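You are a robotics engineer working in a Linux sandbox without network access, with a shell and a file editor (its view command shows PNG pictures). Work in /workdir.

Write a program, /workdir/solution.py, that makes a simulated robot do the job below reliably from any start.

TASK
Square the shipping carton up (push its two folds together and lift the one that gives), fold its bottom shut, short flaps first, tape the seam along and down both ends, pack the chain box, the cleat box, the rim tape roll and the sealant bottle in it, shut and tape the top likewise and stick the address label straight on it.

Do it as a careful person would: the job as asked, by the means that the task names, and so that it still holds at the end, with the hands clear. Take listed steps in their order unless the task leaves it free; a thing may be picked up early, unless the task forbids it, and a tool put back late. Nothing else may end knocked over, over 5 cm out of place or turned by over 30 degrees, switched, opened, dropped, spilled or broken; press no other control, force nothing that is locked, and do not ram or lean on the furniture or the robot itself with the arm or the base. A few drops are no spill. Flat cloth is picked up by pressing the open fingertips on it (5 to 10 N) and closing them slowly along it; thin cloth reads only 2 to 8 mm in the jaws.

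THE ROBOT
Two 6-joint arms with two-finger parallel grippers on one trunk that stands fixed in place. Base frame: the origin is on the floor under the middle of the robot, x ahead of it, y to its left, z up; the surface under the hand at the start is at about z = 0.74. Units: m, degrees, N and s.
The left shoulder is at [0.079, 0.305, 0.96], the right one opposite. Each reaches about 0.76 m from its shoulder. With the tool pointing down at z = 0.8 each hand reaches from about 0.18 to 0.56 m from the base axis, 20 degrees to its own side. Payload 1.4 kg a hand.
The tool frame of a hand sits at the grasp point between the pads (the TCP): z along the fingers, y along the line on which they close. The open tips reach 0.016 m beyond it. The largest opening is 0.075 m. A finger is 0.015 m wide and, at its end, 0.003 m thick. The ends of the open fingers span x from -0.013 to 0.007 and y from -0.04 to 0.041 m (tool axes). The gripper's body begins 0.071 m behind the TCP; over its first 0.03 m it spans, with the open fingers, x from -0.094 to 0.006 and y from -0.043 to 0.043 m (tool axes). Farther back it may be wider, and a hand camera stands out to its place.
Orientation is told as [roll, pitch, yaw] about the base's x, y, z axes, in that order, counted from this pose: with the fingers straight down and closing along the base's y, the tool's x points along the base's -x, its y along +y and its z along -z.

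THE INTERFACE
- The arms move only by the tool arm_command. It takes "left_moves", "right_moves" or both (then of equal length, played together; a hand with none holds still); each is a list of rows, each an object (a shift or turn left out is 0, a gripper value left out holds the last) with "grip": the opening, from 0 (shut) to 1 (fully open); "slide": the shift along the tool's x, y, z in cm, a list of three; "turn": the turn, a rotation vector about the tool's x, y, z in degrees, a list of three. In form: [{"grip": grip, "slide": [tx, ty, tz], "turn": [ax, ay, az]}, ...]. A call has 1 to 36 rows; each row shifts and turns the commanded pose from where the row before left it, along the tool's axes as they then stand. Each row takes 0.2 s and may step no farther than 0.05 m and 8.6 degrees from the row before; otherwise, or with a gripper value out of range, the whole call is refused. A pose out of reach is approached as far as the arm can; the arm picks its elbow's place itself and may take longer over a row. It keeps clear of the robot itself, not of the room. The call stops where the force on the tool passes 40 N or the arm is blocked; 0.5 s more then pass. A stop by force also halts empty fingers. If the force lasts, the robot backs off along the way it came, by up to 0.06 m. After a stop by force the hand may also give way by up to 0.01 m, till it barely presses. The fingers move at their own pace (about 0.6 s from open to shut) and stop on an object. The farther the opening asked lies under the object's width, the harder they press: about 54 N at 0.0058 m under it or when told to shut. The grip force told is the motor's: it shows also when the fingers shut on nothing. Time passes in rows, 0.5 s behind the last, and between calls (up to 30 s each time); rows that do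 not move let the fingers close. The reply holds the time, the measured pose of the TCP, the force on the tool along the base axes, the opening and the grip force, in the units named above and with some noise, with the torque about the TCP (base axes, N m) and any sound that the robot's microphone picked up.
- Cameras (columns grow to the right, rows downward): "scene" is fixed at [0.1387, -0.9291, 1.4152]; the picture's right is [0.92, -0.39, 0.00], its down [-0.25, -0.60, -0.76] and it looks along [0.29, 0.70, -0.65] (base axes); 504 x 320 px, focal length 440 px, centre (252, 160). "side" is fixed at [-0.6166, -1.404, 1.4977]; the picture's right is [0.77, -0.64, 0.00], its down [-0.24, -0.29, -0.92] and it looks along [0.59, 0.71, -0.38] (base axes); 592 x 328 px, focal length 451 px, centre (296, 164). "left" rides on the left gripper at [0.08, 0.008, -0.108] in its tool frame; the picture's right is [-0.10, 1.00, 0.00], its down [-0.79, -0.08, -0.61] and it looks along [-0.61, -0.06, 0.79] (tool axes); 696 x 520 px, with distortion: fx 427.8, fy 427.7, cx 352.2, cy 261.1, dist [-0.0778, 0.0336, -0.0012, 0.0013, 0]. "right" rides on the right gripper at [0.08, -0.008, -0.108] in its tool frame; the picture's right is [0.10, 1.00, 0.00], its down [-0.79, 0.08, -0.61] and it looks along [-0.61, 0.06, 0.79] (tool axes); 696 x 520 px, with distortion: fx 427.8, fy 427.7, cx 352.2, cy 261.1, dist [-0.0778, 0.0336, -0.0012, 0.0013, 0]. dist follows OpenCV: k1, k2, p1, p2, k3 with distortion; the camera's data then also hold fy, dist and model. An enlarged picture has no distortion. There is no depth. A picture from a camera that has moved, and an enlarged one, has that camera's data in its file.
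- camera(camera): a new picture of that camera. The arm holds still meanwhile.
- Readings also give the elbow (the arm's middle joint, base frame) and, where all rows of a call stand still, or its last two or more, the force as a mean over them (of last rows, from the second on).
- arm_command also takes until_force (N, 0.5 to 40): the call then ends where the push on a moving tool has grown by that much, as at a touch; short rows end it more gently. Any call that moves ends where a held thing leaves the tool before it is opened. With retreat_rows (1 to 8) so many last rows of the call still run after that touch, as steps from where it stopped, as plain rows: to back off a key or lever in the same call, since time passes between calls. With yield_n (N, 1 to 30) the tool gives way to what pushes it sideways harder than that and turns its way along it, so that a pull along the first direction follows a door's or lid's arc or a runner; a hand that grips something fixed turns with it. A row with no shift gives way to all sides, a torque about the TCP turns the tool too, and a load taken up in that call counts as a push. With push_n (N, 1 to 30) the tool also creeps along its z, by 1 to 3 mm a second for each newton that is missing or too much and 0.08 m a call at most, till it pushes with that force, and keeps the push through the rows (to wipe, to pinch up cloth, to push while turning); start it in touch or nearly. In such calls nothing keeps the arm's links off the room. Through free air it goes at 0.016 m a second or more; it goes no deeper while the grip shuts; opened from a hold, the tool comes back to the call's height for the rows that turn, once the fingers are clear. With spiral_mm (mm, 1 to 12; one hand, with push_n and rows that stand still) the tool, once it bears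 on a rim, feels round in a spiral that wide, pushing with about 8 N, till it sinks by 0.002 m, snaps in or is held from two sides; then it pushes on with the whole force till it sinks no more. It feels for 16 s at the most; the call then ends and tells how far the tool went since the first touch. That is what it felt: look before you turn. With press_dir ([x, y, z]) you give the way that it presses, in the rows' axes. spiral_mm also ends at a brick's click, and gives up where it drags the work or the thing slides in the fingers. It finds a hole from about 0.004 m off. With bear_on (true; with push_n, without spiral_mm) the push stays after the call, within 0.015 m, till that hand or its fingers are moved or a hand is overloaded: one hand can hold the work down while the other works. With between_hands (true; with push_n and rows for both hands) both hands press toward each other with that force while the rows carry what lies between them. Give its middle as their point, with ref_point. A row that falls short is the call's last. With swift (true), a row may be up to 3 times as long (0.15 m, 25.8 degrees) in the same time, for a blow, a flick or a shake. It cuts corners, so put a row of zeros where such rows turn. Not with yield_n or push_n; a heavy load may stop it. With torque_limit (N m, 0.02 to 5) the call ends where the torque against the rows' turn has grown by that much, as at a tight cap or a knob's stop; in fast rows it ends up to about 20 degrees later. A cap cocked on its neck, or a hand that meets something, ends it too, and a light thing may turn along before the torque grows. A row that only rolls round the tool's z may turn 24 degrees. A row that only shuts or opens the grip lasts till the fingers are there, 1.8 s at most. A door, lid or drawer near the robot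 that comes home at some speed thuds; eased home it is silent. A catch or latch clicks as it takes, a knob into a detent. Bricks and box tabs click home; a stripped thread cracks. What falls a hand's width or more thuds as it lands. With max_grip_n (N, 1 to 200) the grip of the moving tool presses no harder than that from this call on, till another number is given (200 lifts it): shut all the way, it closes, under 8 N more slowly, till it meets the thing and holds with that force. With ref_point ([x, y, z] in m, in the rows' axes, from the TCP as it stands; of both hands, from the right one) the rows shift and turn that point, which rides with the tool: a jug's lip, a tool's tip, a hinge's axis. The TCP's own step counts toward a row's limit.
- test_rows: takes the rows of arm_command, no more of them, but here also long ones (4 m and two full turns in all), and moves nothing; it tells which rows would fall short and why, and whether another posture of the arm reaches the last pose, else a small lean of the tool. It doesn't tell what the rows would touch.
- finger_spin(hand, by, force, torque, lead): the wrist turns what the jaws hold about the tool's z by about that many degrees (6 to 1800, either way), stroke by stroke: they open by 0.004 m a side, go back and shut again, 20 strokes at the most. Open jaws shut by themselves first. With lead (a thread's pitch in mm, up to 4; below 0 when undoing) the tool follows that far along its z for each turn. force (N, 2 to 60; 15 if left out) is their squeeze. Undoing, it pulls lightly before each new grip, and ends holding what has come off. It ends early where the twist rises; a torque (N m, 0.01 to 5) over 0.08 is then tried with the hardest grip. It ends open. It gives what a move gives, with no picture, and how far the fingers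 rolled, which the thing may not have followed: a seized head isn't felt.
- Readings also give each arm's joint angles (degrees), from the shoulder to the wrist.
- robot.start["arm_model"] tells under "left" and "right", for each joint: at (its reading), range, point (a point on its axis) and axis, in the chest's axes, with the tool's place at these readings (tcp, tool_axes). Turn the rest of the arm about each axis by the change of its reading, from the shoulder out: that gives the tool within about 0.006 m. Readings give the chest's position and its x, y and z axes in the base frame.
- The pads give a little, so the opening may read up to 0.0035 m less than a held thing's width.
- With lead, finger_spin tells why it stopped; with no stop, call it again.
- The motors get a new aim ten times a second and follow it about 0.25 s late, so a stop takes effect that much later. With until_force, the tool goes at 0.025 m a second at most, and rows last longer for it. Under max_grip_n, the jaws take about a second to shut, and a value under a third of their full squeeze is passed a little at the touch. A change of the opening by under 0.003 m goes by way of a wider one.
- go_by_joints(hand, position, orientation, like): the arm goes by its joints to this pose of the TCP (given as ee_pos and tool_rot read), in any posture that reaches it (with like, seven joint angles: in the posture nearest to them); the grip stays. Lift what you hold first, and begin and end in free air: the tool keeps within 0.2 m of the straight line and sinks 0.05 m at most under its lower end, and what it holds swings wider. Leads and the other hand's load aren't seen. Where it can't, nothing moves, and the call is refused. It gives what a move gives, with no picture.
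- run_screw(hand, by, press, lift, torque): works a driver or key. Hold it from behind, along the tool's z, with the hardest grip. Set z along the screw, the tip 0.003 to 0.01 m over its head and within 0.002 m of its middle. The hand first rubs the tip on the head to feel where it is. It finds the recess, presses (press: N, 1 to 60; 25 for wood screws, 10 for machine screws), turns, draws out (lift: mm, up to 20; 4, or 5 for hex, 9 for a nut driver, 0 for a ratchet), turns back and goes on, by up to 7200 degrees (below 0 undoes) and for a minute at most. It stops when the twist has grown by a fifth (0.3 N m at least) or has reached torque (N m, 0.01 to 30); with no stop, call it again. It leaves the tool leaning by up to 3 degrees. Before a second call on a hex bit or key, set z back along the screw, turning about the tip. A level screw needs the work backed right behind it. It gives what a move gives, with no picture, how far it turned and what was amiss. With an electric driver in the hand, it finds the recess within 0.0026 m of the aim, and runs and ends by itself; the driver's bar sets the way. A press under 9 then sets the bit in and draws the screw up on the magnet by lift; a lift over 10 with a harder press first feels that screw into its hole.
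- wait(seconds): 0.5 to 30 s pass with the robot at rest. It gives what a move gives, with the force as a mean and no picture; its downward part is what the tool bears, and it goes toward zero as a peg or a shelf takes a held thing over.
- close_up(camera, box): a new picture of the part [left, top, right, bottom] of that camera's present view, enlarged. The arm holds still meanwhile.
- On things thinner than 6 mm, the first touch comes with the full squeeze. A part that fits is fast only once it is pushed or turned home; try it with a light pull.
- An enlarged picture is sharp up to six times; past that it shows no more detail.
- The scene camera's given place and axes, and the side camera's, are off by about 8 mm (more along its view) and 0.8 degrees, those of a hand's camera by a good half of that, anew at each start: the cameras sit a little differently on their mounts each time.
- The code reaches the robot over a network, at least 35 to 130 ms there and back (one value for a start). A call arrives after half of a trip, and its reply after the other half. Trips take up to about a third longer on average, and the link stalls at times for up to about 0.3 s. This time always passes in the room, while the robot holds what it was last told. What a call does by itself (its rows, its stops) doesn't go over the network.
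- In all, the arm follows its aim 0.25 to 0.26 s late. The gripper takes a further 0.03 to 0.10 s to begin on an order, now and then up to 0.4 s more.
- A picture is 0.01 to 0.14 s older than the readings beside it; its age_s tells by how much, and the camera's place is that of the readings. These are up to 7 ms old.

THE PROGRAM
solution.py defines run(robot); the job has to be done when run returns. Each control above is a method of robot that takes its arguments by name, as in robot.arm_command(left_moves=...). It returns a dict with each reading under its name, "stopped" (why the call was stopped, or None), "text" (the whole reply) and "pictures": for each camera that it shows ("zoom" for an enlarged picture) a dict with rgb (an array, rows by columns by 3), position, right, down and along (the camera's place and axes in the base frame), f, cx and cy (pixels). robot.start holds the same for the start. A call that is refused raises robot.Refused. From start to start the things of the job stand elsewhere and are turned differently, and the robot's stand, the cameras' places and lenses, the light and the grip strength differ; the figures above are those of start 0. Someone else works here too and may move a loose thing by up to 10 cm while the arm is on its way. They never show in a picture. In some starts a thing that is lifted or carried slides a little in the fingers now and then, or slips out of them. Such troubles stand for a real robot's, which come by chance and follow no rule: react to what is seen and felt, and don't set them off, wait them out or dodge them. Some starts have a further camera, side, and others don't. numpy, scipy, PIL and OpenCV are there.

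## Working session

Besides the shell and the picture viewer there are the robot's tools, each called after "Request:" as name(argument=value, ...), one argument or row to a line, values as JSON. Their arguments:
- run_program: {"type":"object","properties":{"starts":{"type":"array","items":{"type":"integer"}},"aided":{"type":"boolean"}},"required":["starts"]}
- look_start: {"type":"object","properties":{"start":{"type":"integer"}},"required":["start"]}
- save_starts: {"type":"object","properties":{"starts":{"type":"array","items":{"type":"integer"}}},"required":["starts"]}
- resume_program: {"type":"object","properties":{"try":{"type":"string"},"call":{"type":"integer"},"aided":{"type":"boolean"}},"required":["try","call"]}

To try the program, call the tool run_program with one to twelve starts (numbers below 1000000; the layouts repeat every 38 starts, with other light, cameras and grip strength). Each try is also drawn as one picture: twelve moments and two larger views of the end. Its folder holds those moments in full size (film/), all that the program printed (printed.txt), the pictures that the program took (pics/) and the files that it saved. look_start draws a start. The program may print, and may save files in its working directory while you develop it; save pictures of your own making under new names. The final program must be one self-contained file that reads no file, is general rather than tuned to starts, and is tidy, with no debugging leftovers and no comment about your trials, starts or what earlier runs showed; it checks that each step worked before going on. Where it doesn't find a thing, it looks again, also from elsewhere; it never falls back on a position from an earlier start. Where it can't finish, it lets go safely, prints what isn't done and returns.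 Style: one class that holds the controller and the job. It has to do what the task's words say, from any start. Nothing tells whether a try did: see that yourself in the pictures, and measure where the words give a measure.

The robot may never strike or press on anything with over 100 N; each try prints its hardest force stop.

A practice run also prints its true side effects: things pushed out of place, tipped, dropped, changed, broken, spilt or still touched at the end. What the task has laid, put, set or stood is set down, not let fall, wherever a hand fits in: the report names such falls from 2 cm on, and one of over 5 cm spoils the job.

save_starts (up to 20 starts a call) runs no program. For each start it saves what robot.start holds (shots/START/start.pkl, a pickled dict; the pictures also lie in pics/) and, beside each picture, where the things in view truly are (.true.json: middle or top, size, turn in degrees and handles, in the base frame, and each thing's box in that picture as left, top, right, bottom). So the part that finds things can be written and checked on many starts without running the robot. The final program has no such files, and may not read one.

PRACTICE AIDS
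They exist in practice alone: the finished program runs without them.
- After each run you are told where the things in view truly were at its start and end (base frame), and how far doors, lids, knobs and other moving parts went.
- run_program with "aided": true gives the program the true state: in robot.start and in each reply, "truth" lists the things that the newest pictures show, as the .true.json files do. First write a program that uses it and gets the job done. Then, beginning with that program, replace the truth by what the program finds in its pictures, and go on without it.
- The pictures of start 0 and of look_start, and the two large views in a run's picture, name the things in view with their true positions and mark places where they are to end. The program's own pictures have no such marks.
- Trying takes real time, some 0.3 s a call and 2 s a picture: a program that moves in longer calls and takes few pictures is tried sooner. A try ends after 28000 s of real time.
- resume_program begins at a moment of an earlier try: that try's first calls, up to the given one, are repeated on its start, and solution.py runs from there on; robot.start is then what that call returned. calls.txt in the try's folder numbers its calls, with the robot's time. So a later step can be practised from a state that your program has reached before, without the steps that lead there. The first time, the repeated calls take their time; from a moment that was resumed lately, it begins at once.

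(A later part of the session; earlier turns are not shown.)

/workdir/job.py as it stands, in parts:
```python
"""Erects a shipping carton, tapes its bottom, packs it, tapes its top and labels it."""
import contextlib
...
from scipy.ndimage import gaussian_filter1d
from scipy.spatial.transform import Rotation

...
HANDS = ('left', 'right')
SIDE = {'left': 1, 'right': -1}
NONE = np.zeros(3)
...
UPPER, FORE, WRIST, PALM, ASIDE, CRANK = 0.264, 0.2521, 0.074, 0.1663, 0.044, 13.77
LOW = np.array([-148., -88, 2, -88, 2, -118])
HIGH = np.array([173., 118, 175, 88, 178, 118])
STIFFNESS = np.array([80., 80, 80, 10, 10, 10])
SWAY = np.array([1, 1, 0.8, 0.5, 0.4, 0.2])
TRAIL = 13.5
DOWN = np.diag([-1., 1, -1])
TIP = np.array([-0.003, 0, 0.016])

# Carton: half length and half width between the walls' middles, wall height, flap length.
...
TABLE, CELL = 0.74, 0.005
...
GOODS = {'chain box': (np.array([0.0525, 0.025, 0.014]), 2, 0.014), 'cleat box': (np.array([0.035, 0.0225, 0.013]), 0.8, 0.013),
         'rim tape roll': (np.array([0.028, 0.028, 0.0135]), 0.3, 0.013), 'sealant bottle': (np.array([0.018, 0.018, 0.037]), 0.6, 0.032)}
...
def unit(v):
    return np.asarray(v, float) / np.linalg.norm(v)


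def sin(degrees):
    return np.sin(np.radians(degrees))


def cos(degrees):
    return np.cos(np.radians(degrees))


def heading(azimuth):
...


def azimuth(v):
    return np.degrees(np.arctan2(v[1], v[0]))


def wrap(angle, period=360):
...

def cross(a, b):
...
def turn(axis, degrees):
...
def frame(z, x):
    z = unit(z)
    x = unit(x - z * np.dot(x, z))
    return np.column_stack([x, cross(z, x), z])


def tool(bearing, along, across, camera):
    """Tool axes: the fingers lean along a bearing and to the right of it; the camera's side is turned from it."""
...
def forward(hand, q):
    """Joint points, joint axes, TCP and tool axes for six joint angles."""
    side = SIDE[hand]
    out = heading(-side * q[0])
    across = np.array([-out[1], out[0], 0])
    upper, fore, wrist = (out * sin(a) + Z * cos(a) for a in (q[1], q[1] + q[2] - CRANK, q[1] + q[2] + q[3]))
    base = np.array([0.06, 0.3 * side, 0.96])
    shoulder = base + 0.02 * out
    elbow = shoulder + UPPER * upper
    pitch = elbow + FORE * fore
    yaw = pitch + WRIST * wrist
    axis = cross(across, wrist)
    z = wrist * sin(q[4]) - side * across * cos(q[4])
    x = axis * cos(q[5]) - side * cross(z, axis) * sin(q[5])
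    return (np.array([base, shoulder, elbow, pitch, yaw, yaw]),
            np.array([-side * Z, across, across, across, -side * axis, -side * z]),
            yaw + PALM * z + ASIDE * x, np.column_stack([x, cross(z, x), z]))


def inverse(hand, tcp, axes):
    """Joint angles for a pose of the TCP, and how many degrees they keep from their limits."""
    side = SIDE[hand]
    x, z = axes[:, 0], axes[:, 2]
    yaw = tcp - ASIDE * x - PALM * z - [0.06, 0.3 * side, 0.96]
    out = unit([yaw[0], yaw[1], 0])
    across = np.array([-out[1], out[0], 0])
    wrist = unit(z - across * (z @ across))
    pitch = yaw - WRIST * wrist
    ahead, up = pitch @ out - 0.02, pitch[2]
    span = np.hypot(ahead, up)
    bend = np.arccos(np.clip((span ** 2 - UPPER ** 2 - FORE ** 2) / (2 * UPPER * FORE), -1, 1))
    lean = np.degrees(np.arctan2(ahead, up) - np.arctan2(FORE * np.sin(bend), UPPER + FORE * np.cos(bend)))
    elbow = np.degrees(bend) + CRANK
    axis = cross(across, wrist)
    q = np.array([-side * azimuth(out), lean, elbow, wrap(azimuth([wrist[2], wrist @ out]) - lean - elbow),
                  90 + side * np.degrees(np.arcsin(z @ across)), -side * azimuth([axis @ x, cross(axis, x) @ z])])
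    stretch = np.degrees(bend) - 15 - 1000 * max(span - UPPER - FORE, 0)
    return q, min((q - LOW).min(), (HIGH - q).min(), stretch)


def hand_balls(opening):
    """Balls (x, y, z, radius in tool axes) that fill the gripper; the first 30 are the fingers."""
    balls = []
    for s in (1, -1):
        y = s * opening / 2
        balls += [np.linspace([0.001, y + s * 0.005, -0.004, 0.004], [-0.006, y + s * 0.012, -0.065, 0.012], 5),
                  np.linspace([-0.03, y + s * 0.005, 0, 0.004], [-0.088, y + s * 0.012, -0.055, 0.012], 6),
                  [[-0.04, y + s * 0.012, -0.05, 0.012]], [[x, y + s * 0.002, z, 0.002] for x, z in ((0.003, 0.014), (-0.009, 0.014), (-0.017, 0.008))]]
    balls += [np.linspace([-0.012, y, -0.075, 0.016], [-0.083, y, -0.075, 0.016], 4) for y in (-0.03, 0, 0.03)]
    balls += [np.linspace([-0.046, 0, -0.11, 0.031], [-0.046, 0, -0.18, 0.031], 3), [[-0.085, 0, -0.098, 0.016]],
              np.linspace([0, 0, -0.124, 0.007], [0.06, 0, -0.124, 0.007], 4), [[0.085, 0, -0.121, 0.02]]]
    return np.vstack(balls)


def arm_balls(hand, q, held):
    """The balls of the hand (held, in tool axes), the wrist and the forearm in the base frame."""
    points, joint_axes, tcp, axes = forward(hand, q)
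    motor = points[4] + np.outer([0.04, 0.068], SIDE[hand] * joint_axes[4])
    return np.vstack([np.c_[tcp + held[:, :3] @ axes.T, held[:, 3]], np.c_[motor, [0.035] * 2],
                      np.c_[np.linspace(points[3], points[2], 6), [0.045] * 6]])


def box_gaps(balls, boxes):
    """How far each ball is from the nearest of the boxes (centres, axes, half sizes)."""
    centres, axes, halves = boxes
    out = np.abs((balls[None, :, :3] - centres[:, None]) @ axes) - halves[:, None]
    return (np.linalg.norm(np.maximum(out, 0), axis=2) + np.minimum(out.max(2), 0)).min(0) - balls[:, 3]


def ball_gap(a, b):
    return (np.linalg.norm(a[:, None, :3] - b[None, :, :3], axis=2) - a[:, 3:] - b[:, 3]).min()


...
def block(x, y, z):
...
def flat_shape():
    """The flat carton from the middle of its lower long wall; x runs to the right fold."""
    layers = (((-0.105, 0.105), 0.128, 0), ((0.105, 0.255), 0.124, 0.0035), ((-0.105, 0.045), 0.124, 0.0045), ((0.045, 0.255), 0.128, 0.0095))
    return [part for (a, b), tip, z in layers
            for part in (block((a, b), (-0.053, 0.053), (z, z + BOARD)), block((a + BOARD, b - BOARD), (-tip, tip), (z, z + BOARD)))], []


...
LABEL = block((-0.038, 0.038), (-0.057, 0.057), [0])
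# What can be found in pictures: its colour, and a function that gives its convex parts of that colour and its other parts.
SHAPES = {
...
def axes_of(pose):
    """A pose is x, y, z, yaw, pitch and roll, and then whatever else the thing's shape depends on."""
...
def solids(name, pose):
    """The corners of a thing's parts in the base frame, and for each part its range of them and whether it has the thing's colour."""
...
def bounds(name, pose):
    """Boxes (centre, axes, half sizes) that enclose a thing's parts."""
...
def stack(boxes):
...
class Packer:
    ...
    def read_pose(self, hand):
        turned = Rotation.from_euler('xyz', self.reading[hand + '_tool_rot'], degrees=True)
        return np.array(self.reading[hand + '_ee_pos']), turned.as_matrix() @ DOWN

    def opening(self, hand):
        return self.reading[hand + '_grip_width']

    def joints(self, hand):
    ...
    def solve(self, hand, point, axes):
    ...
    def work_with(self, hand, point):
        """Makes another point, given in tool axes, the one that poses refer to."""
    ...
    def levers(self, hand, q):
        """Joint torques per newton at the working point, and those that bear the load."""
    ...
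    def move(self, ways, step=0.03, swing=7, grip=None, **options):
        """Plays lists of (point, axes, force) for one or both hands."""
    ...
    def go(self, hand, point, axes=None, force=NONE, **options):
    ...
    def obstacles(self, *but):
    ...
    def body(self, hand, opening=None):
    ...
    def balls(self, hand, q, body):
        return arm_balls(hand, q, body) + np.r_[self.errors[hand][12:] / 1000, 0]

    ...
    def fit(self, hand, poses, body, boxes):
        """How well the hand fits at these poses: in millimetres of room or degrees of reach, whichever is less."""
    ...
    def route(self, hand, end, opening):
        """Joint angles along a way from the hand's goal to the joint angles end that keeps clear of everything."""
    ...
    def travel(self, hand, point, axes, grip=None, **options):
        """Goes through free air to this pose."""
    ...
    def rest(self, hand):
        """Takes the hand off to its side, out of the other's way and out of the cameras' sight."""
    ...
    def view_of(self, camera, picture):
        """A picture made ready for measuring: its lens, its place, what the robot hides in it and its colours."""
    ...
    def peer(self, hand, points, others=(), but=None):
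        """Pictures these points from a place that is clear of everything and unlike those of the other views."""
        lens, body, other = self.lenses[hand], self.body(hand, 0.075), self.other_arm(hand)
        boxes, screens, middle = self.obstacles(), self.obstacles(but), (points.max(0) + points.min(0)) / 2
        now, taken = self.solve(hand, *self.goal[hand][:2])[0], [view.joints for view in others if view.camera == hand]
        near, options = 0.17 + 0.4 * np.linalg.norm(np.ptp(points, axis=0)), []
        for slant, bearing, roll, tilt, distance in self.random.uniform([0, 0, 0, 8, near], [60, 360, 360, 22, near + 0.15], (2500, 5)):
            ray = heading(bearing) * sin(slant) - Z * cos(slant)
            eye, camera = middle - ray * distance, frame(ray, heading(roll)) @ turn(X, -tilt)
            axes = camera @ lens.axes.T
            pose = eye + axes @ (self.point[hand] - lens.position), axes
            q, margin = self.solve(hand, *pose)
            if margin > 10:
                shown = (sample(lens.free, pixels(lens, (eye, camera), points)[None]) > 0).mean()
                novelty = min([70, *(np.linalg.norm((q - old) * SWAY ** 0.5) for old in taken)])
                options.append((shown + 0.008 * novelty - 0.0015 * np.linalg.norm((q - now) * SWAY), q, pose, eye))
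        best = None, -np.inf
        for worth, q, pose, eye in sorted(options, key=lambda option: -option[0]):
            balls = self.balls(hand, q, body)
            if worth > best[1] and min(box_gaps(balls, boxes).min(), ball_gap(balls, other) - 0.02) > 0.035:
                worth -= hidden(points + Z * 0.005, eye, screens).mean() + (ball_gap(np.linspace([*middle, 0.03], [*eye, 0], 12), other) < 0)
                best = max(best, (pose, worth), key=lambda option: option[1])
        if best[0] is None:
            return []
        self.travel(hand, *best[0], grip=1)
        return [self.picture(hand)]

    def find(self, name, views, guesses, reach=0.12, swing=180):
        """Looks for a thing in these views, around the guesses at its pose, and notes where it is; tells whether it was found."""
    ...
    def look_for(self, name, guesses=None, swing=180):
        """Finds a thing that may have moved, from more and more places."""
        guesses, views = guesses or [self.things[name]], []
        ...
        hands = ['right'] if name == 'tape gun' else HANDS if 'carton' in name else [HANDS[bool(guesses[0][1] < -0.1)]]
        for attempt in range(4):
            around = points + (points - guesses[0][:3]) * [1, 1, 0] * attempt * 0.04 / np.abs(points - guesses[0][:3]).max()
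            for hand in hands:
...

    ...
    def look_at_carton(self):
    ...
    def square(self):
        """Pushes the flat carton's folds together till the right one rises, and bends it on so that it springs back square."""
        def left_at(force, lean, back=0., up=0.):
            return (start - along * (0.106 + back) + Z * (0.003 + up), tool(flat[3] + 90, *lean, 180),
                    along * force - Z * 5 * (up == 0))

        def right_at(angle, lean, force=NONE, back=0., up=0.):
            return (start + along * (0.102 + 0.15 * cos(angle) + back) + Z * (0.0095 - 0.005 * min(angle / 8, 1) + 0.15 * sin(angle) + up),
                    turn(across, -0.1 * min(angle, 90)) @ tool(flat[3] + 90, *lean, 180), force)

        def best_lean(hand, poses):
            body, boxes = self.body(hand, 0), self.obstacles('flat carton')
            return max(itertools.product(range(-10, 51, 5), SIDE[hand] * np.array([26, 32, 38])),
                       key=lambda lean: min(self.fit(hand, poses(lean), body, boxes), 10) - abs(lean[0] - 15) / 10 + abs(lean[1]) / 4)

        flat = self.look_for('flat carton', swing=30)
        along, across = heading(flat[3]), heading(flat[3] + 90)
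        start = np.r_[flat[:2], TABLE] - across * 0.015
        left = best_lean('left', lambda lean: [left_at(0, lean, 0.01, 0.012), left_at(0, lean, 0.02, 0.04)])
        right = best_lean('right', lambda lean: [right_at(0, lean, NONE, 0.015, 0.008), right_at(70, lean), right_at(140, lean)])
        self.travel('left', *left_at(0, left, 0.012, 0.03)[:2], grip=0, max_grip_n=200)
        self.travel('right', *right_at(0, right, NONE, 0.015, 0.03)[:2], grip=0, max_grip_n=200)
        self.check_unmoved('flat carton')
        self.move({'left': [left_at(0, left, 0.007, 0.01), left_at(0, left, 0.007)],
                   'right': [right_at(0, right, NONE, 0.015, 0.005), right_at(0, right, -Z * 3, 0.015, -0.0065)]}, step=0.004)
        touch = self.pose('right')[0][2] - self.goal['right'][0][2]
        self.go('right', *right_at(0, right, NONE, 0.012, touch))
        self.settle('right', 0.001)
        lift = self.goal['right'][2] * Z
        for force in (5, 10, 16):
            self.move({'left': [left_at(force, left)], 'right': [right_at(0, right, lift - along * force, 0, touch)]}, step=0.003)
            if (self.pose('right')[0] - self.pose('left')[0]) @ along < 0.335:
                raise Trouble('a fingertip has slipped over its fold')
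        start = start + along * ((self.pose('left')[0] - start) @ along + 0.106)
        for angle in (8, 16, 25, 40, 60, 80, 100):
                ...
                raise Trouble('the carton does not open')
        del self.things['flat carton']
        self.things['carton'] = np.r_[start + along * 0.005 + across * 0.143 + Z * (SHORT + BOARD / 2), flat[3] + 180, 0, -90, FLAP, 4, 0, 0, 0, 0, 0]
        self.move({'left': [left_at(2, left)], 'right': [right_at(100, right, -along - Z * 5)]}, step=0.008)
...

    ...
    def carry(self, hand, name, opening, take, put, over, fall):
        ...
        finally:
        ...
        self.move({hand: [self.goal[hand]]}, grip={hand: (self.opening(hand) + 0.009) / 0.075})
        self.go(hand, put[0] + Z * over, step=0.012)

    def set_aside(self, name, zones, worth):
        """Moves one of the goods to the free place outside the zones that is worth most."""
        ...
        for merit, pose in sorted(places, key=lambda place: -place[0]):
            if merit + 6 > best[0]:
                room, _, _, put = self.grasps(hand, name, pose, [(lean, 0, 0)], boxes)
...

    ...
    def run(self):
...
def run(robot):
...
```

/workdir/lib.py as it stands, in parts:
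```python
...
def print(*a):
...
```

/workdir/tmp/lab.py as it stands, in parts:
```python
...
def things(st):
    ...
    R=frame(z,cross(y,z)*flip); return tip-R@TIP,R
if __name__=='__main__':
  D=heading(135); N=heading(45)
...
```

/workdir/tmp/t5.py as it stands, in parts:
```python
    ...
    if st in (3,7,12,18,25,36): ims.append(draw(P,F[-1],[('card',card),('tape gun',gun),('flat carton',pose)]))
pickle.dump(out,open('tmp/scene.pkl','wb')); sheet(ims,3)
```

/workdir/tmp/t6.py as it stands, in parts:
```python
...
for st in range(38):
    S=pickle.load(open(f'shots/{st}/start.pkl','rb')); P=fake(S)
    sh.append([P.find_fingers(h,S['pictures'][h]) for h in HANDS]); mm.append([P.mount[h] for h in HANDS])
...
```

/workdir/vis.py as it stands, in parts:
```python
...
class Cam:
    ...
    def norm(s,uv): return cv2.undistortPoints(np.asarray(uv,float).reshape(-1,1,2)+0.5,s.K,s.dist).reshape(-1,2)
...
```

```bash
        self.carry('right', name, opening, take, (at + Z * 0.008, axes), 0.185, 0.004 if name == 'sealant bottle' else 0.028)
        del self.things[name]

    # ---- the tape gun ----

    def gun_grasp(self, pose):
        """The hand's pose on the handle of the lying gun; the jaws turn the gun by what the wrist falls short of."""
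        for extra in (0, 4, 8, 12, 16, 20, 24):
            at, axes = pose[:3] + turn(Z, pose[3]) @ GUN_GRASP, turn(Z, pose[3] + extra) @ GUN_HOLD
            if self.margin('right', [(at, axes), (at - axes[:, 2] * 0.08, axes)]) > 6:
                break
        return at, axes

    def take_gun(self):
        self.rest('left')
        lying = self.look_for('tape gun')
        if self.gun_home is None:
            self.gun_home = lying
        self.work_with('right', NONE)
        at, axes = self.gun_grasp(np.r_[lying[:2], TABLE + 0.029, lying[3:]])
        self.travel('right', at - axes[:, 2] * 0.08, axes, grip=1)
        at, axes = self.glance('tape gun', 'right')(at, axes)
        self.go('right', at - axes[:, 2] * 0.03, axes, step=0.015)
        self.settle('right')
        self.shift('right', axes[:, 2] * 0.03, step=0.01)
        self.grip('right', 0, max_grip_n=200)
        if abs(self.opening('right') - 0.021) > 0.006:
            raise Trouble('the tape gun is not in the jaws as it should be')
        del self.things['tape gun']
        self.load['right'] = 4.5, (X * 0.02 - GUN_GRASP) @ GUN_HOLD
        self.cargo['right'] = np.c_[(GUN_BALLS[:, :3] - GUN_GRASP) @ GUN_HOLD, GUN_BALLS[:, 3]]
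        self.work_with('right', (ROLLER - GUN_GRASP) @ GUN_HOLD)
        self.go('right', self.goal['right'][0] + Z * 0.1, step=0.015)

    def gun_at(self, along, up, tilt, force=NONE):
        """Pose of the roller over the seam, from the middle of the carton's top; the handle leads by tilt."""
        top, seam = self.carton
        way = heading(seam)
        x, y = -Z * cos(tilt) - way * sin(tilt), Z * sin(tilt) - way * cos(tilt)
        return top + Z * (up + GUN_SAG) + way * along, np.column_stack([x, y, cross(x, y)]) @ GUN_HOLD, force

    def put_gun_back(self):
        self.work_with('right', NONE)
        at, axes = self.gun_grasp(np.r_[self.gun_home[:2], TABLE + 0.029, self.gun_home[3:]])
        self.travel('right', at + Z * 0.07, axes)
        self.go('right', at + Z * 0.015, step=0.01)
        self.go('right', at, step=0.005)
        self.load['right'], self.cargo['right'] = (0, NONE), np.zeros((0, 4))
        self.things['tape gun'] = self.gun_home
        self.go('right', at)
        self.grip('right', 1)
        self.shift('right', -axes[:, 2] * 0.08)
        self.work_with('right', TIP)

    def hold_down(self):
        """Presses both long flaps shut with the open fingers of the left hand, near the far end of the seam."""
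        top, seam = self.carton
        at, axes = top + Z * 0.0015 + heading(seam) * 0.065, tool(seam, -40, 0, 0)
        self.travel('left', at + Z * 0.075, axes, grip=0.7)
        self.move({'left': [(at + Z * up, axes, -Z * force) for up, force in ((0.035, 0), (0.02, 5), (0.01, 9), (0, 14))]}, step=0.005)
        if self.pose('left')[0][2] > at[2] + 0.012:
            raise Trouble('the long flaps do not lie flat')
        self.things['carton'][11:] = 90

    def roll(self, *stages):
        """Leads the roller through places (along, up, tilt), pressing with (forward, downward) newtons."""
        way = heading(self.carton[1])
        self.move({'right': [self.gun_at(along, up, tilt, way * forward - Z * down)
                             for along, up, tilt, forward, down in stages]}, step=0.004)

    def tape(self):
        """Tapes the seam from low on the near end to low on the far end, while the left hand holds the carton."""
        self.look_at_carton()
        self.take_gun()
        self.hold_down()
        way = heading(self.carton[1])
        self.travel('right', *self.gun_at(-0.145, -0.05, 15)[:2])
        self.roll((-0.13, -0.05, 15, 0, 0), (-0.1185, -0.05, 15, 0, 0), (-0.1185, -0.05, 15, 4, 0))
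        self.call('wait', seconds=1)
        self.heard = ''
        self.roll((-0.1185, -0.003, 15, 4, 0), (-0.118, 0.014, 15, 2, 0), (-0.1, 0.0135, 15, 1, 5), (-0.03, 0.0135, 15, 0, 5))
        if 'rip' not in self.heard:
            raise Trouble('the tape has not stuck')
        at, axes, _ = self.goal['left']
        self.move({'left': [(at, axes), (at + Z * 0.03, axes), (at + Z * 0.04 + way * 0.06, axes)]}, step=0.01)
        at, axes, force = self.on_flap('left', True, 90, 12, radius=0.02)
        at = at - way * 0.02
        self.travel('left', at + Z * 0.05 + heading(self.carton[1] - 90) * 0.1, axes, grip=0)
        self.roll((0.03, 0.0135, 30, 0, 5), (0.1, 0.0135, 50, 0, 5))
        self.travel('left', at + Z * 0.03, axes)
        self.move({'left': [(at, axes), (at, axes, force)]}, step=0.006)
        self.roll((0.112, 0.0125, 50, 0, 3), (0.126, 0.008, 50, 0, 0), (0.128, -0.008, 50, 0, 0), (0.122, -0.008, 50, -3, 0),
                  (0.122, -0.072, 50, -3, 0))
        self.roll((0.122, -0.072, 20, -3, 0))
        if 'snap' not in self.heard:
            raise Trouble('the tape is not cut')
        self.roll((0.15, -0.06, 15, 0, 0), (0.17, -0.03, 15, 0, 0))
        self.move({'left': [(at, axes), (at + Z * 0.05, axes)]}, step=0.01)
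        self.rest('left')
        self.put_gun_back()

    # ---- the label ----

    def label(self):
        """Peels the label off by its loose end, lays it along the seam on one flap and presses it on."""
        def pinch(way, pitch, side):
            return frame(way * cos(pitch) - Z * sin(pitch), cross(way, Z) * side)

        def ways(pitch, side):
            peel, lay = pinch(ahead, pitch, side), pinch(-way, pitch, side)
            return ([(fed[:3] - ahead * back + Z * up, peel) for back, up in PEELING],
                    [(place + way * along + Z * up, lay) for along, up in LAYING])

        self.look_at_carton()
        self.rest('right')
        fed = self.look_for('address label', swing=60)
        top, seam = self.carton
        ahead, way = heading(fed[3] + 90), heading(seam)
        place = top + Z * 0.0015 + heading(seam - 90) * 0.037
        body, boxes = self.body('left', 0.03), self.obstacles('address label', 'carton')
        peel, lay = max((ways(pitch, side) for pitch in (35, 42, 28, 49) for side in (1, -1)),
                        key=lambda poses: min(self.fit('left', sum(poses, []), body, boxes), 4))
        self.travel('left', *peel[0], grip=0.4)
        shifted = self.glance('address label', 'left')
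        peel = [shifted(*pose) for pose in peel]
        self.go('left', *peel[1], step=0.008)
        self.settle('left')
        self.shift('left', peel[2][0] - peel[1][0], step=0.005)
        self.grip('left', 0, max_grip_n=200)
        self.move({'left': peel[3:]}, step=0.005)
        self.cargo['left'] = np.array([[*(TIP + Z * 0.03), 0.045], [*(TIP + Z * 0.06), 0.045]])
        self.travel('left', *lay[0])
        self.cargo['left'] = np.zeros((0, 4))
        self.settle('left')
        self.move({'left': [(*pose, self.goal['left'][2]) for pose in lay[1:]]}, step=0.004)
        dabbing = tool(seam, 25, 18, 150)
        self.travel('right', place - way * 0.005 + Z * 0.03, dabbing, grip=0, max_grip_n=200)
        self.move({'right': [(place - way * 0.005 + Z * 0.003, dabbing), (place - way * 0.005, dabbing, -Z * 5)]}, step=0.005)
        self.grip('left', 0.12)
        self.shift('left', way * 0.025 + Z * 0.008, step=0.004)
        self.shift('left', way * 0.04 + Z * 0.04, step=0.01)
        self.rest('left')
        for along, across in block((0, 0.042, -0.042), (-0.022, 0.022), [0])[:, :2]:
            at = place + way * along + heading(seam - 90) * across
            self.move({'right': [(self.goal['right'][0] + Z * 0.015, dabbing), (at + Z * 0.015, dabbing), (at, dabbing),
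                                 (at, dabbing, -Z * 6)]}, step=0.006)
            self.call('wait', seconds=0.5)
        self.go('right', at + Z * 0.04, step=0.01)
        stuck = self.look_for('loose label', [np.r_[place, seam + 90, 0, 0]], 30)
        if abs(wrap(stuck[3] - seam - 90, 180)) > 8:
            raise Trouble('the label is askew')

    # ---- the job ----

    def let_go(self):
        """Eases off, puts down what the hands hold and takes them away."""
        for hand in HANDS:
            point, axes, force = self.goal[hand]
            self.go(hand, point, axes, step=0.01)
        if self.load['right'][0] > 4 and self.opening('right') > 0.01:
            self.rest('left')
            self.put_gun_back()
        for hand in HANDS:
            self.load[hand], self.cargo[hand] = (0, NONE), np.zeros((0, 4))
            self.work_with(hand, TIP)
            if self.reading[hand + '_grasp_force'] > 3 and self.opening(hand) > 0.001:
                self.grip(hand, min(self.opening(hand) / 0.075 + 0.2, 1))
            self.shift(hand, -self.goal[hand][1][:, 2] * 0.04, step=0.01)
        for hand in HANDS:
            self.rest(hand)

    def steps(self):
        return [('look over the table', self.survey), ('make room', self.clear), ('square the carton up', self.square),
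                ('stand it on its head', self.stand_up), ('fold the short bottom flaps', self.fold_short_flaps),
                ('fold the long bottom flaps', self.fold_long_flaps), ('tape the bottom', self.tape),
                ('lay the carton down', self.lay_down), ('stand it on its bottom', self.stand_up),
                *((f'pack the {name}', functools.partial(self.pack, name)) for name in GOODS),
                ('fold the short top flaps', self.fold_short_flaps), ('fold the long top flaps', self.fold_long_flaps),
                ('tape the top', self.tape), ('stick the label on', self.label)]

    def attempt(self, title, step):
        """Tries a step a few times; tells whether it is done."""
        for _ in range(4):
            try:
                step()
                return True
            except Trouble as trouble:
                print(f'Trying to {title}: {trouble}')
            with contextlib.suppress(Trouble):
                self.let_go()
        return False

    def run(self):
        steps = self.steps()
        while steps and self.attempt(*steps[0]):
            steps.pop(0)
        for hand in HANDS:
            with contextlib.suppress(Trouble):
                self.rest(hand)
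        print('Not done: ' + ', '.join(title for title, _ in steps) if steps else 'The carton is packed, taped and labelled.')


def run(robot):
    Packer(robot).run()
E
python3 - <<'E'
s=open('/workdir/tmp/part_a.py').read()+open('/workdir/tmp/part_b.py').read()
s=s.replace("import itertools\n","import contextlib\nimport functools\nimport itertools\n")
s=s.replace("TABLE = 0.74\n","TABLE, CELL = 0.74, 0.005\n")
s=s.replace("GUN_HOLD = Rotation","GUN_SAG = 0.0085\nGUN_HOLD = Rotation")
s=s.replace("# Colours: hue angle","""# Label: the fingertips' distance from its middle and their height, as they peel it off and as they lay it on.
PEELING = ((0.082, 0.005), (0.057, 0), (0.042, 0), (0.045, 0.01), (0.052, 0.04), (0.062, 0.09))
LAYING = ((0.011, 0.09), (0.011, 0.07), (0.024, 0.055), (0.034, 0.035), (0.039, 0.011))

# Colours: hue angle""")
s=s.replace("""        known = box_gaps(np.insert(cells.reshape(-1, 3)[::1], 3, 0.015, axis=1), self.obstacles('table')).reshape(bare.shape) < 0
""","""        boxes = stack(box for name, pose in self.things.items() for box in bounds(name, pose))
        known = np.array([box_gaps(np.insert(row + Z * 0.01, 3, 0.02, axis=1), boxes) < 0 for row in cells])
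""").replace("block(*[np.arange(0, 1, CELL)],","block(np.arange(0, 1, CELL),")
open('/workdir/job.py','w').write(s)
E
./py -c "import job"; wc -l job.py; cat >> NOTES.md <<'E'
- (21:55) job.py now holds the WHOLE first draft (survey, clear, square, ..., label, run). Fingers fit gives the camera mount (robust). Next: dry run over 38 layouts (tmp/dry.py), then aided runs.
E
```

```text
1383 job.py
```

```bash
cd /workdir; cat > tmp/dry.py <<'E'
from off import *
import job,traceback
SC=pickle.load(open('tmp/scene.pkl','rb'))
def shift_of(st):
    g=SC[st]['gun']; d=np.round((g[:2]-[.505,-.58])/.05)*.05
    return np.r_[{16:(0,0),24:(-.05,-.05)}.get(st,d),0]
class Dry(Packer):
    def __init__(s,st):
        S=pickle.load(open(f'shots/{st}/start.pkl','rb')); s.st=st
        super().__init__(SimpleNamespace(start=S,Refused=ValueError)); s.reading=dict(S); s.notes={}; s.title=''; s.carries=[]; s.rows=0; s.wid=None
        s.lenses={c:s.view_of(c,S['pictures'][c]) for c in HANDS}
    def call(s,control,**kw):
        s.heard+='rip snap'
        for h in HANDS:
            p,R=s.goal[h][:2]; s.reading[h+'_ee_pos']=p-R@s.point[h]; s.reading[h+'_tool_rot']=Rotation.from_matrix(R@DOWN).as_euler('xyz',degrees=True)
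            for r in kw.get(h+'_moves',[]):
                if 'grip' in r: s.reading[h+'_grip_width']=max(r['grip']*.075,s.wid or 0); assert 0<=r['grip']<=1,r
        s.rows+=max(len(kw.get(h+'_moves',[])) for h in HANDS)+2.5
        s.reading['stopped']=None; return s.reading
    def grip(s,h,o,**kw):
        f=sys._getframe(1); s.wid={'carry':lambda:2*f.f_locals['half'][1],'take_gun':lambda:.021}.get(f.f_code.co_name,lambda:0)()
        super().grip(h,o,**kw); s.wid=None
    def note(s,k,v,lim):
        if v<lim and v<s.notes.get((s.title,k),99): s.notes[s.title,k]=v
    def aim(s,h,p,R,F):
        q,m=s.solve(h,p,R); s.note(h[0]+'margin',m,2)
        L,b=s.levers(h,q); s.note(h[0]+'trail',-np.abs(np.degrees((L@F+b)/STIFFNESS)).max(),-13.5)
        balls=s.balls(h,q,s.body(h))
        for k,pose in s.things.items():
            if 'carton' in k or k==s.target: continue
            s.note(h[0]+'-'+k.split()[-1 if 'tape' in k else 0],box_gaps(balls,stack(bounds(k,pose))).min()*1000,2)
        return super().aim(h,p,R,F)
    target=None
    def picture(s,h): return SimpleNamespace(camera=h,joints=s.joints(h))
    def overviews(s,p): return []
    def find(s,name,views,guesses,*a):
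        s.things[name]=guesses[0].copy(); s.target=name
        if name=='carton':
            for k,pose in s.things.items():
                if k!='carton':
                    cs=solids('carton',guesses[0])[0]; cs=np.vstack([cs,(cs[:,None]+cs[None]).reshape(-1,3)/2])
                    s.note('carton-'+k,box_gaps(np.insert(cs,3,0,axis=1),stack(bounds(k,pose))).min()*1000,12)
        return True
    def check_unmoved(s,n): pass
    def put_gun_back(s): s.target='tape gun'; super().put_gun_back()
    def carry(s,h,name,o,take,put,over,fall):
        s.target=name; s.carries.append(h[0]+name[:2]+('' if over>.1 else '(%.2f,%.2f)'%tuple(put[0][:2]))); super().carry(h,name,o,take,put,over,fall)
    def survey(s):
        T=things(s.st); d=shift_of(s.st); c=T['shipping carton']
        s.things={'flat carton':np.r_[c['centre'][:2],TABLE,c['yaw'],0,0],'card':np.r_[d+[.6825,-.24,TABLE],0,-60,0],'tape gun':np.r_[d+[.509,-.576,.769],10,0,0]}
        for k in (*GOODS,'address label'): s.things[k]=np.r_[T[k]['centre'],T[k]['yaw'],0,0]
        s.fixtures+=bounds('card',s.things['card']+np.r_[Y*.72,NONE]); s.front=.25+d[0]
        cells=block(np.arange(0,1,CELL),np.arange(-.8,.8,CELL),[TABLE]).reshape(200,-1,3)-d
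        bad=((abs(cells[...,0]-.5)<.055)&(abs(cells[...,1]-.345)<.065))|((cells[...,1]>.43)&(cells[...,0]>.42))
        s.bare=cv2.distanceTransform((~bad).astype(np.uint8),cv2.DIST_L2,5)*CELL
        f=s.things['flat carton']; u,v=heading(f[3]),heading(f[3]+90); gaps=[]
        for th in (90,135):
            pts=np.array([f[:3]-u*.105+v*b+(u*cos(th)+Z*sin(th))*a for a in np.linspace(0,.15,16) for b in np.linspace(-.128,.128,15)])
            gaps.append(box_gaps(np.insert(pts,3,0,axis=1),stack(bounds('address label',s.things['address label']))).min()*1000)
        s.note('overhang(%d)'%gaps[0],gaps[1],8)
    def attempt(s,title,step):
        s.title=''.join(w[0] for w in title.split()) if len(title)>16 else title
        try: step(); return True
        except Trouble as e: s.notes[s.title,str(e)]=0; return False
if __name__=='__main__':
    job.print=lambda *a:None
    for st in map(int,sys.argv[1:]):
        t=time.time(); D=Dry(st); D.run()
        print(st,'%.0fs cpu %.0fs sim'%(time.time()-t,D.rows*.2),' '.join(D.carries),'|','; '.join('%s:%s %.0f'%(*k,v) for k,v in D.notes.items()),flush=True)
E
./py tmp/dry.py 37 0
```

```text
37 9s cpu 77s sim lcl(0.47,0.06) rri(0.43,0.16) | stcu:the left arm finds no clear way 0
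0 41s cpu 1035s sim lch(0.29,0.16) lcl(0.24,0.00) rri(0.26,-0.28) rse(0.24,-0.38) rch rcl rri rse | sioih:rmargin 0; ftsbf:rmargin 1; ptsb:rmargin 1; ftstf:rmargin 1
```

```bash
cd /workdir; python3 - <<'E'
s=open('tmp/dry.py').read()
s=s.replace("except Trouble as e: s.notes[s.title,str(e)]=0; return False","except Trouble as e: s.notes[s.title,str(e)+str([f.lineno for f in traceback.extract_tb(e.__traceback__)[1:]])]=0; return False")
open('tmp/dry.py','w').write(s)
E
(./py tmp/dry.py $(seq 1 2 37) > tmp/d1.txt 2>&1 &); timeout 570 ./py tmp/dry.py $(seq 2 2 36) > tmp/d2.txt 2>&1; cat tmp/d1.txt tmp/d2.txt | sort -n | cut -c1-330
```

```text
1 70s cpu 1077s sim lse(0.43,0.12) lri(0.51,0.06) lch(0.24,0.04) rch rcl lri(0.33,0.04) rri lse(0.33,0.04) rse | ptsb:rmargin 1
2 68s cpu 1075s sim lse(0.35,0.18) lch(0.33,0.06) rch lcl(0.35,0.08) rcl lri(0.33,0.04) rri lse(0.33,0.04) rse | ptcb:l-address 1; ptsb:rmargin 1; ftstf:rmargin 1
3 87s cpu 1070s sim lcl(0.43,0.14) lch(0.33,0.10) rch lcl(0.35,0.08) rcl lri(0.35,0.04) rri lse(0.35,0.04) rse | ptsb:rmargin 1
4 70s cpu 1050s sim lch(0.47,0.10) lse(0.24,-0.02) rcl(0.26,-0.26) lch(0.43,0.08) rch rcl rri rse | stcu:l-address -2; stcu:r-gun -0; sioih:rmargin 0; ftsbf:rmargin 1; ptsb:rmargin 1; ftstf:rmargin 1
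5 68s cpu 1030s sim lcl(0.40,0.12) lri(0.50,0.04) lch(0.26,0.00) rch rcl lri(0.36,0.06) rri rse | make room:rmargin 0; ptsb:rmargin 1; ftstf:rmargin 1
6 68s cpu 1041s sim lri(0.47,0.06) lch(0.29,0.04) rch lcl(0.35,0.08) rcl lri(0.33,0.04) rri rse | stcu:r-gun -7; sioih:rmargin 0; ftsbf:rmargin 1; ptsb:rmargin 1; ftstf:rmargin 1
7 78s cpu 1104s sim rse(0.29,-0.28) lcl(0.29,0.18) lch(0.39,0.06) rch lcl(0.35,0.08) rcl lri(0.35,0.04) rri rse | sioih:rmargin 0; ftsbf:rmargin 2; ptsb:rmargin 1; ftstf:rmargin 1
8 83s cpu 1084s sim lse(0.46,0.12) lch(0.33,0.06) rch lcl(0.33,0.08) rcl lri(0.33,0.04) rri lse(0.33,0.04) rse | stcu:l-roll -2; ptsb:rmargin 1; ftstf:rmargin 2
9 79s cpu 1111s sim lch(0.37,0.18) lri(0.29,0.24) lse(0.29,0.04) lch(0.37,0.10) rch lcl(0.37,0.10) rcl lri(0.39,0.06) rri rse | lott:overhang(38) -12; stcu:l-address -12; stcu:ltrail -14; ptsb:rmargin 1; ftstf:rmargin 2
10 14s cpu 81s sim lch(0.24,0.00) rcl(0.41,0.14) | stcu:the left arm finds no clear way[918, 805, 775, 568, 561] 0
11 50s cpu 975s sim lri(0.20,0.20) rch lcl(0.34,0.08) rcl rri rse | ptsb:rmargin 1
12 71s cpu 1042s sim lcl(0.24,0.00) rse(0.24,-0.34) lch(0.33,0.10) rch rcl lri(0.33,0.04) rri rse | stcu:r-gun -14; stcu:rtrail -15; sioih:rmargin 0; ftsbf:rmargin 2; ptsb:rmargin 1; ftstf:rmargin 1
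13 61s cpu 1031s sim lse(0.24,-0.02) lch(0.31,0.04) rch rcl lri(0.33,0.04) rri rse | sioih:carton-card -1; ptsb:rmargin 1; ftstf:rmargin 2
14 57s cpu 659s sim lch(0.47,0.08) lse(0.29,0.14) lch(0.43,0.04) rch lcl(0.41,0.10) rcl rri(0.35,0.04) | stcu:r-gun -0; stcu:rtrail -16; sioih:rmargin 0; ftsbf:rmargin 1; ptrtr:the left arm finds no clear way[1171, 805, 775, 568, 561] 0
15 52s cpu 1080s sim lse(0.38,0.18) lch(0.35,0.08) rch lcl(0.33,0.04) rcl lri(0.33,0.04) rri lse(0.33,0.04) rse | stcu:r-gun -8; stcu:rtrail -15; sioih:rmargin 0; ftsbf:rmargin 1; ptsb:rmargin 1; ftstf:rmargin 1
16 59s cpu 1060s sim lcl(0.47,0.08) lri(0.29,0.16) lse(0.53,0.16) lch(0.31,0.06) rch lcl(0.33,0.04) rcl rri lse(0.35,0.04) rse | stcu:r-gun -6; stcu:rtrail -15; sioih:rmargin 0; ftsbf:rmargin 1; ptsb:rmargin 1; ftstf:rmargin 2
18 64s cpu 1079s sim lse(0.29,0.18) lri(0.37,0.22) lch(0.35,0.08) rch lcl(0.35,0.08) rcl lri(0.35,0.04) rri rse | sioih:carton-card 9; ptsb:rmargin 1; ftstf:rmargin 1
```

```bash
cd /workdir; pkill -f dry.py; cat tmp/d1.txt tmp/d2.txt | sort -n | tail -n +18 | cut -c1-330; ./py -m cProfile -o tmp/prof tmp/dry.py 3 >/dev/null; python3 -c "
import pstats; pstats.Stats('tmp/prof').sort_stats('cumtime').print_stats(22)" | cut -c1-130 | tail -26
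```

```text
18 64s cpu 1079s sim lse(0.29,0.18) lri(0.37,0.22) lch(0.35,0.08) rch lcl(0.35,0.08) rcl lri(0.35,0.04) rri rse | sioih:carton-card 9; ptsb:rmargin 1; ftstf:rmargin 1

   ncalls  tottime  percall  cumtime  percall filename:lineno(function)
    397/1    0.004    0.000   86.802   86.802 {built-in method builtins.exec}
        1    0.000    0.000   86.802   86.802 tmp/dry.py:1(<module>)
        1    0.000    0.000   86.067   86.067 /workdir/job.py:1372(run)
       17    0.000    0.000   85.918    5.054 tmp/dry.py:61(attempt)
        4    0.002    0.000   47.601   11.900 /workdir/job.py:1167(pack)
      120    0.008    0.000   33.293    0.277 /workdir/job.py:563(travel)
        5    0.141    0.028   29.212    5.842 /workdir/job.py:1125(set_aside)
       29    0.009    0.000   25.381    0.875 /workdir/job.py:796(look_for)
       44    1.958    0.045   25.282    0.575 /workdir/job.py:751(peer)
      120    0.181    0.002   22.402    0.187 /workdir/job.py:528(route)
     1012    0.263    0.000   22.225    0.022 /workdir/job.py:1072(grasps)
   104598    0.562    0.000   20.405    0.000 /workdir/job.py:513(balls)
    10700    0.294    0.000   19.533    0.002 /workdir/job.py:534(clear)
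    40204    0.116    0.000   18.734    0.000 /workdir/job.py:530(room)
   104598    1.733    0.000   18.584    0.000 /workdir/job.py:187(arm_balls)
      332    0.103    0.000   15.767    0.047 /workdir/job.py:443(move)
       14    0.000    0.000   15.705    1.122 /workdir/job.py:900(look_at_carton)
   202905    1.034    0.000   15.697    0.000 /workdir/job.py:397(solve)
   203337    6.811    0.000   14.704    0.000 /workdir/job.py:152(inverse)
    33558    0.165    0.000   14.166    0.000 /workdir/job.py:520(fit)
        9    0.000    0.000   14.001    1.556 tmp/dry.py:46(carry)
        9    0.001    0.000   14.001    1.556 /workdir/job.py:1094(carry)
```

```bash
cd /workdir; cat > ed.py <<'E'
"""edit helper: from ed import *; rep(a,b); save()"""
s=open('/workdir/job.py').read()
def rep(a,b,count=1):
    global s
    assert s.count(a)>=1,'missing: '+a
    assert count==0 or s.count(a)==count,'%d times: %s'%(s.count(a),a)
    s=s.replace(a,b)
def between(a,b):
    i=s.index(a); return s[i:s.index(b,i)]
def swap(a,b,new): rep(between(a,b),new)
def save(): compile(s,'job.py','exec'); open('/workdir/job.py','w').write(s)
E
python3 - <<'E'
from ed import *
rep("import itertools\n","import itertools\nimport math\n")
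rep("    return np.asarray(v, float) / np.linalg.norm(v)","    return np.asarray(v, float) / math.hypot(*v)")
rep("np.sin(np.radians(degrees))","math.sin(math.radians(degrees))")
rep("np.cos(np.radians(degrees))","math.cos(math.radians(degrees))")
rep("np.degrees(np.arctan2(v[1], v[0]))","math.degrees(math.atan2(v[1], v[0]))")
rep("    return np.column_stack([x, cross(z, x), z])\n","    return np.array([x, cross(z, x), z]).T\n")
rep("yaw + PALM * z + ASIDE * x, np.column_stack([x, cross(z, x), z]))","yaw + PALM * z + ASIDE * x, np.array([x, cross(z, x), z]).T)")
swap("    span = np.hypot(ahead, up)","def hand_balls",'''    span = math.hypot(ahead, up)
    bend = math.degrees(math.acos(min(max((span ** 2 - UPPER ** 2 - FORE ** 2) / (2 * UPPER * FORE), -1), 1)))
    lean = azimuth([up, ahead]) - azimuth([UPPER + FORE * cos(bend), FORE * sin(bend)])
    axis = cross(across, wrist)
    q = np.array([-side * azimuth(out), lean, bend + CRANK, wrap(azimuth([wrist[2], wrist @ out]) - lean - bend - CRANK),
                  90 + side * azimuth([z @ wrist, z @ across]), -side * azimuth([axis @ x, cross(axis, x) @ z])])
    return q, min(*(q - LOW), *(HIGH - q), bend - 15 - 1000 * max(span - UPPER - FORE, 0))


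''')
swap("    motor = points[4] + np.outer","def box_gaps",'''    balls = np.concatenate([held, ARM_BALLS])
    balls[:len(held), :3] = tcp + held[:, :3] @ axes.T
    balls[len(held):, :3] = points[4] + ARM_BALLS[:, :3] @ [SIDE[hand] * joint_axes[4], points[3] - points[4], points[2] - points[3]]
    return balls


''')
rep("TRAIL = 13.5\n","""TRAIL = 13.5
# Balls around the wrist's motor and the forearm: metres along the motor's axis, shares of the wrist and of the forearm, radius.
ARM_BALLS = np.array([[0.04, 0, 0, 0.035], [0.068, 0, 0, 0.035], *([0, 1, share / 5, 0.045] for share in range(6))])
""")
rep("        return arm_balls(hand, q, body) + np.r_[self.errors[hand][12:] / 1000, 0]","        return arm_balls(hand, q, body) + [*self.errors[hand][12:] / 1000, 0]")
rep("""    out = np.abs((balls[None, :, :3] - centres[:, None]) @ axes) - halves[:, None]
    return (np.linalg.norm(np.maximum(out, 0), axis=2) + np.minimum(out.max(2), 0)).min(0) - balls[:, 3]""",
"""    out = np.abs(axes.transpose(0, 2, 1) @ (balls[:, :3].T - centres[..., None])) - halves[..., None]
    return (np.sqrt((np.maximum(out, 0) ** 2).sum(1)) + np.minimum(out.max(1), 0)).min(0) - balls[:, 3]""")
rep("(np.linalg.norm(a[:, None, :3] - b[None, :, :3], axis=2) - a[:, 3:] - b[:, 3]).min()","(cdist(a[:, :3], b[:, :3]) - a[:, 3:] - b[:, 3]).min()")
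rep("from scipy.spatial.transform","from scipy.spatial.distance import cdist\nfrom scipy.spatial.transform")
rep("(2500, 5)","(1500, 5)")
rep("""        if best[0] is None:
            return []
        self.travel(hand, *best[0], grip=1)
""","""        if best[0] is None:
            return []
        if not len(self.route(hand, self.solve(hand, *best[0])[0], 0.075)):
            self.rest(HANDS[hand == 'left'])
        self.travel(hand, *best[0], grip=1)
""") if False else None
rep("""        for attempt in range(4):
            around""","""        for hand in set(HANDS) - set(hands):
            self.rest(hand)
        for attempt in range(4):
            around""")
rep("""        self.travel(hand, *best[0], grip=1)
        return [self.picture(hand)]""","""        self.travel(hand, *best[0], grip=1)
        return [self.picture(hand)]""")
rep("""        self.go(hand, put[0] + Z * over, step=0.012)
""","""        self.go(hand, put[0] + Z * over, step=0.012)
        self.rest(hand)
""")
rep("""        self.work_with(hand, TIP)
        self.travel(hand, [0.05, 0.58 * SIDE[hand], 0.98], tool(90 * SIDE[hand], 0, 0, 180))
""","""        self.work_with(hand, TIP)
        point = np.array([0.05, 0.58 * SIDE[hand], 0.98])
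        if hand in self.adrift or np.linalg.norm(self.goal[hand][0] - point) > 0.01:
            self.travel(hand, point, tool(90 * SIDE[hand], 0, 0, 180))
""")
rep("""        self.rest('left')
        lying = self.look_for('tape gun')""","""        lying = self.look_for('tape gun')""")
rep("""        self.look_at_carton()
        self.rest('right')
        fed =""","""        self.look_at_carton()
        fed =""")
rep("            if merit + 6 > best[0]:","            if merit + 4 > best[0]:")
swap("        def left_at(force","        self.travel('left', *left_at(0, left, 0.012",'''        def left_at(force, lean, back=0., up=0.):
            return (start - along * (0.106 + back) + Z * (0.003 + up), tool(flat[3] + 90, *lean, 180),
                    along * force - Z * 5 * (up == 0))

        def right_at(angle, lean, force=NONE, back=0., up=0.):
            return (start + along * (0.102 + 0.15 * cos(angle) + back) + Z * (0.0095 - 0.005 * min(angle / 8, 1) + 0.15 * sin(angle) + up),
                    turn(across, -0.1 * min(angle, 90)) @ tool(flat[3] + 90, *lean, 180), force)

        def best_lean(hand, pushing, *others):
            def worth(lean):
                point, axes, force = pushing(lean)
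                trail = np.degrees(self.levers(hand, self.solve(hand, point, axes)[0])[0] @ force / STIFFNESS)
                return (min(self.fit(hand, [pose(lean) for pose in others], body, boxes), 10) - abs(lean[0] - 15) / 15
                        - 2 * max(np.abs(trail).max() - 11, 0))

            return max((worth(lean), lean) for lean in itertools.product(range(-10, 51, 5), SIDE[hand] * np.arange(20, 45, 6)))

        flat = self.look_for('flat carton', swing=30)
        along, across = heading(flat[3]), heading(flat[3] + 90)
        body, boxes, options = hand_balls(0), self.obstacles('flat carton'), []
        for aside in (-0.04, -0.015, 0.015, 0.04):
            start = np.r_[flat[:2], TABLE] + across * aside
            left = best_lean('left', lambda lean: left_at(16, lean), lambda lean: left_at(0, lean, 0.01, 0.01))
            right = best_lean('right', lambda lean: right_at(0, lean, -along * 16), lambda lean: right_at(0, lean, NONE, 0.012, 0.005),
                              lambda lean: right_at(70, lean), lambda lean: right_at(140, lean))
            options.append((left[0] + right[0] - 30 * abs(aside), aside, left[1], right[1]))
        _, aside, left, right = max(options)
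        start = np.r_[flat[:2], TABLE] + across * aside
        leaning = np.insert(flat[:3] + block([-0.105], np.linspace(-0.12, 0.12, 13), [0]) @ axes_of(flat).T, 3, 0.008, axis=1)
        leaning = np.vstack([leaning + np.r_[(Z - along) * height, 0] for height in np.linspace(0.03, 0.11, 9)])
        slide = next((by for by in np.arange(0, 0.08, 0.01) if box_gaps(leaning + np.r_[along * by, 0], boxes).min() > 0.002), 0.08)
''')
rep("""        del self.things['flat carton']
        self.things['carton'] = np.r_[start + along * 0.005 + across * 0.143 + Z""","""            if angle == 80 and slide:
                raised = left_at(-force @ along, left, 0, 0.012)
                start = start + along * slide
                self.move({'left': [raised, left_at(2 - force @ along, left, 0, 0.012)],
                           'right': [self.goal['right'], right_at(angle, right, force, 0, touch)]}, step=0.006)
        del self.things['flat carton']
        self.things['carton'] = np.r_[start + along * 0.005 + across * (0.128 - aside) + Z""")
save()
E
sed -i 's/s.note(h\[0\]+.margin.,m,2)/s.note(h[0]+"J%d"%(1+np.minimum(q-LOW,HIGH-q).argmin()),m,2)/' tmp/dry.py
time ./py tmp/dry.py 37 10 12 9 | cut -c1-330
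```

```text
37 32s cpu 1199s sim lcl(0.47,0.06) rri(0.43,0.16) lch(0.31,0.04) rch lcl(0.29,0.08) rcl lri(0.35,0.04) rri rse | sioih:rJ4 0; ftsbf:rJ4 2; ptsb:rJ4 1
10 25s cpu 1142s sim lch(0.24,0.00) rcl(0.41,0.14) rch lcl(0.33,0.04) rcl rri lse(0.33,0.04) rse | sioih:rJ4 0; ftsbf:rJ4 1; ptsb:rJ4 1
12 24s cpu 1156s sim lcl(0.24,0.00) rse(0.24,-0.34) lch(0.33,0.08) rch rcl lri(0.33,0.04) rri rse | stcu:rtrail -17; sioih:rJ4 0; ftsbf:rJ4 1; ptsb:rJ4 1
9 29s cpu 1231s sim lch(0.37,0.18) lri(0.29,0.24) lse(0.29,0.04) lch(0.37,0.10) rch lcl(0.39,0.08) rcl lri(0.39,0.06) rri rse | lott:overhang(38) -12; stcu:l-address -6; ptsb:rJ4 1
real	1m50.484s
user	1m50.215s
sys	0m0.161s
```

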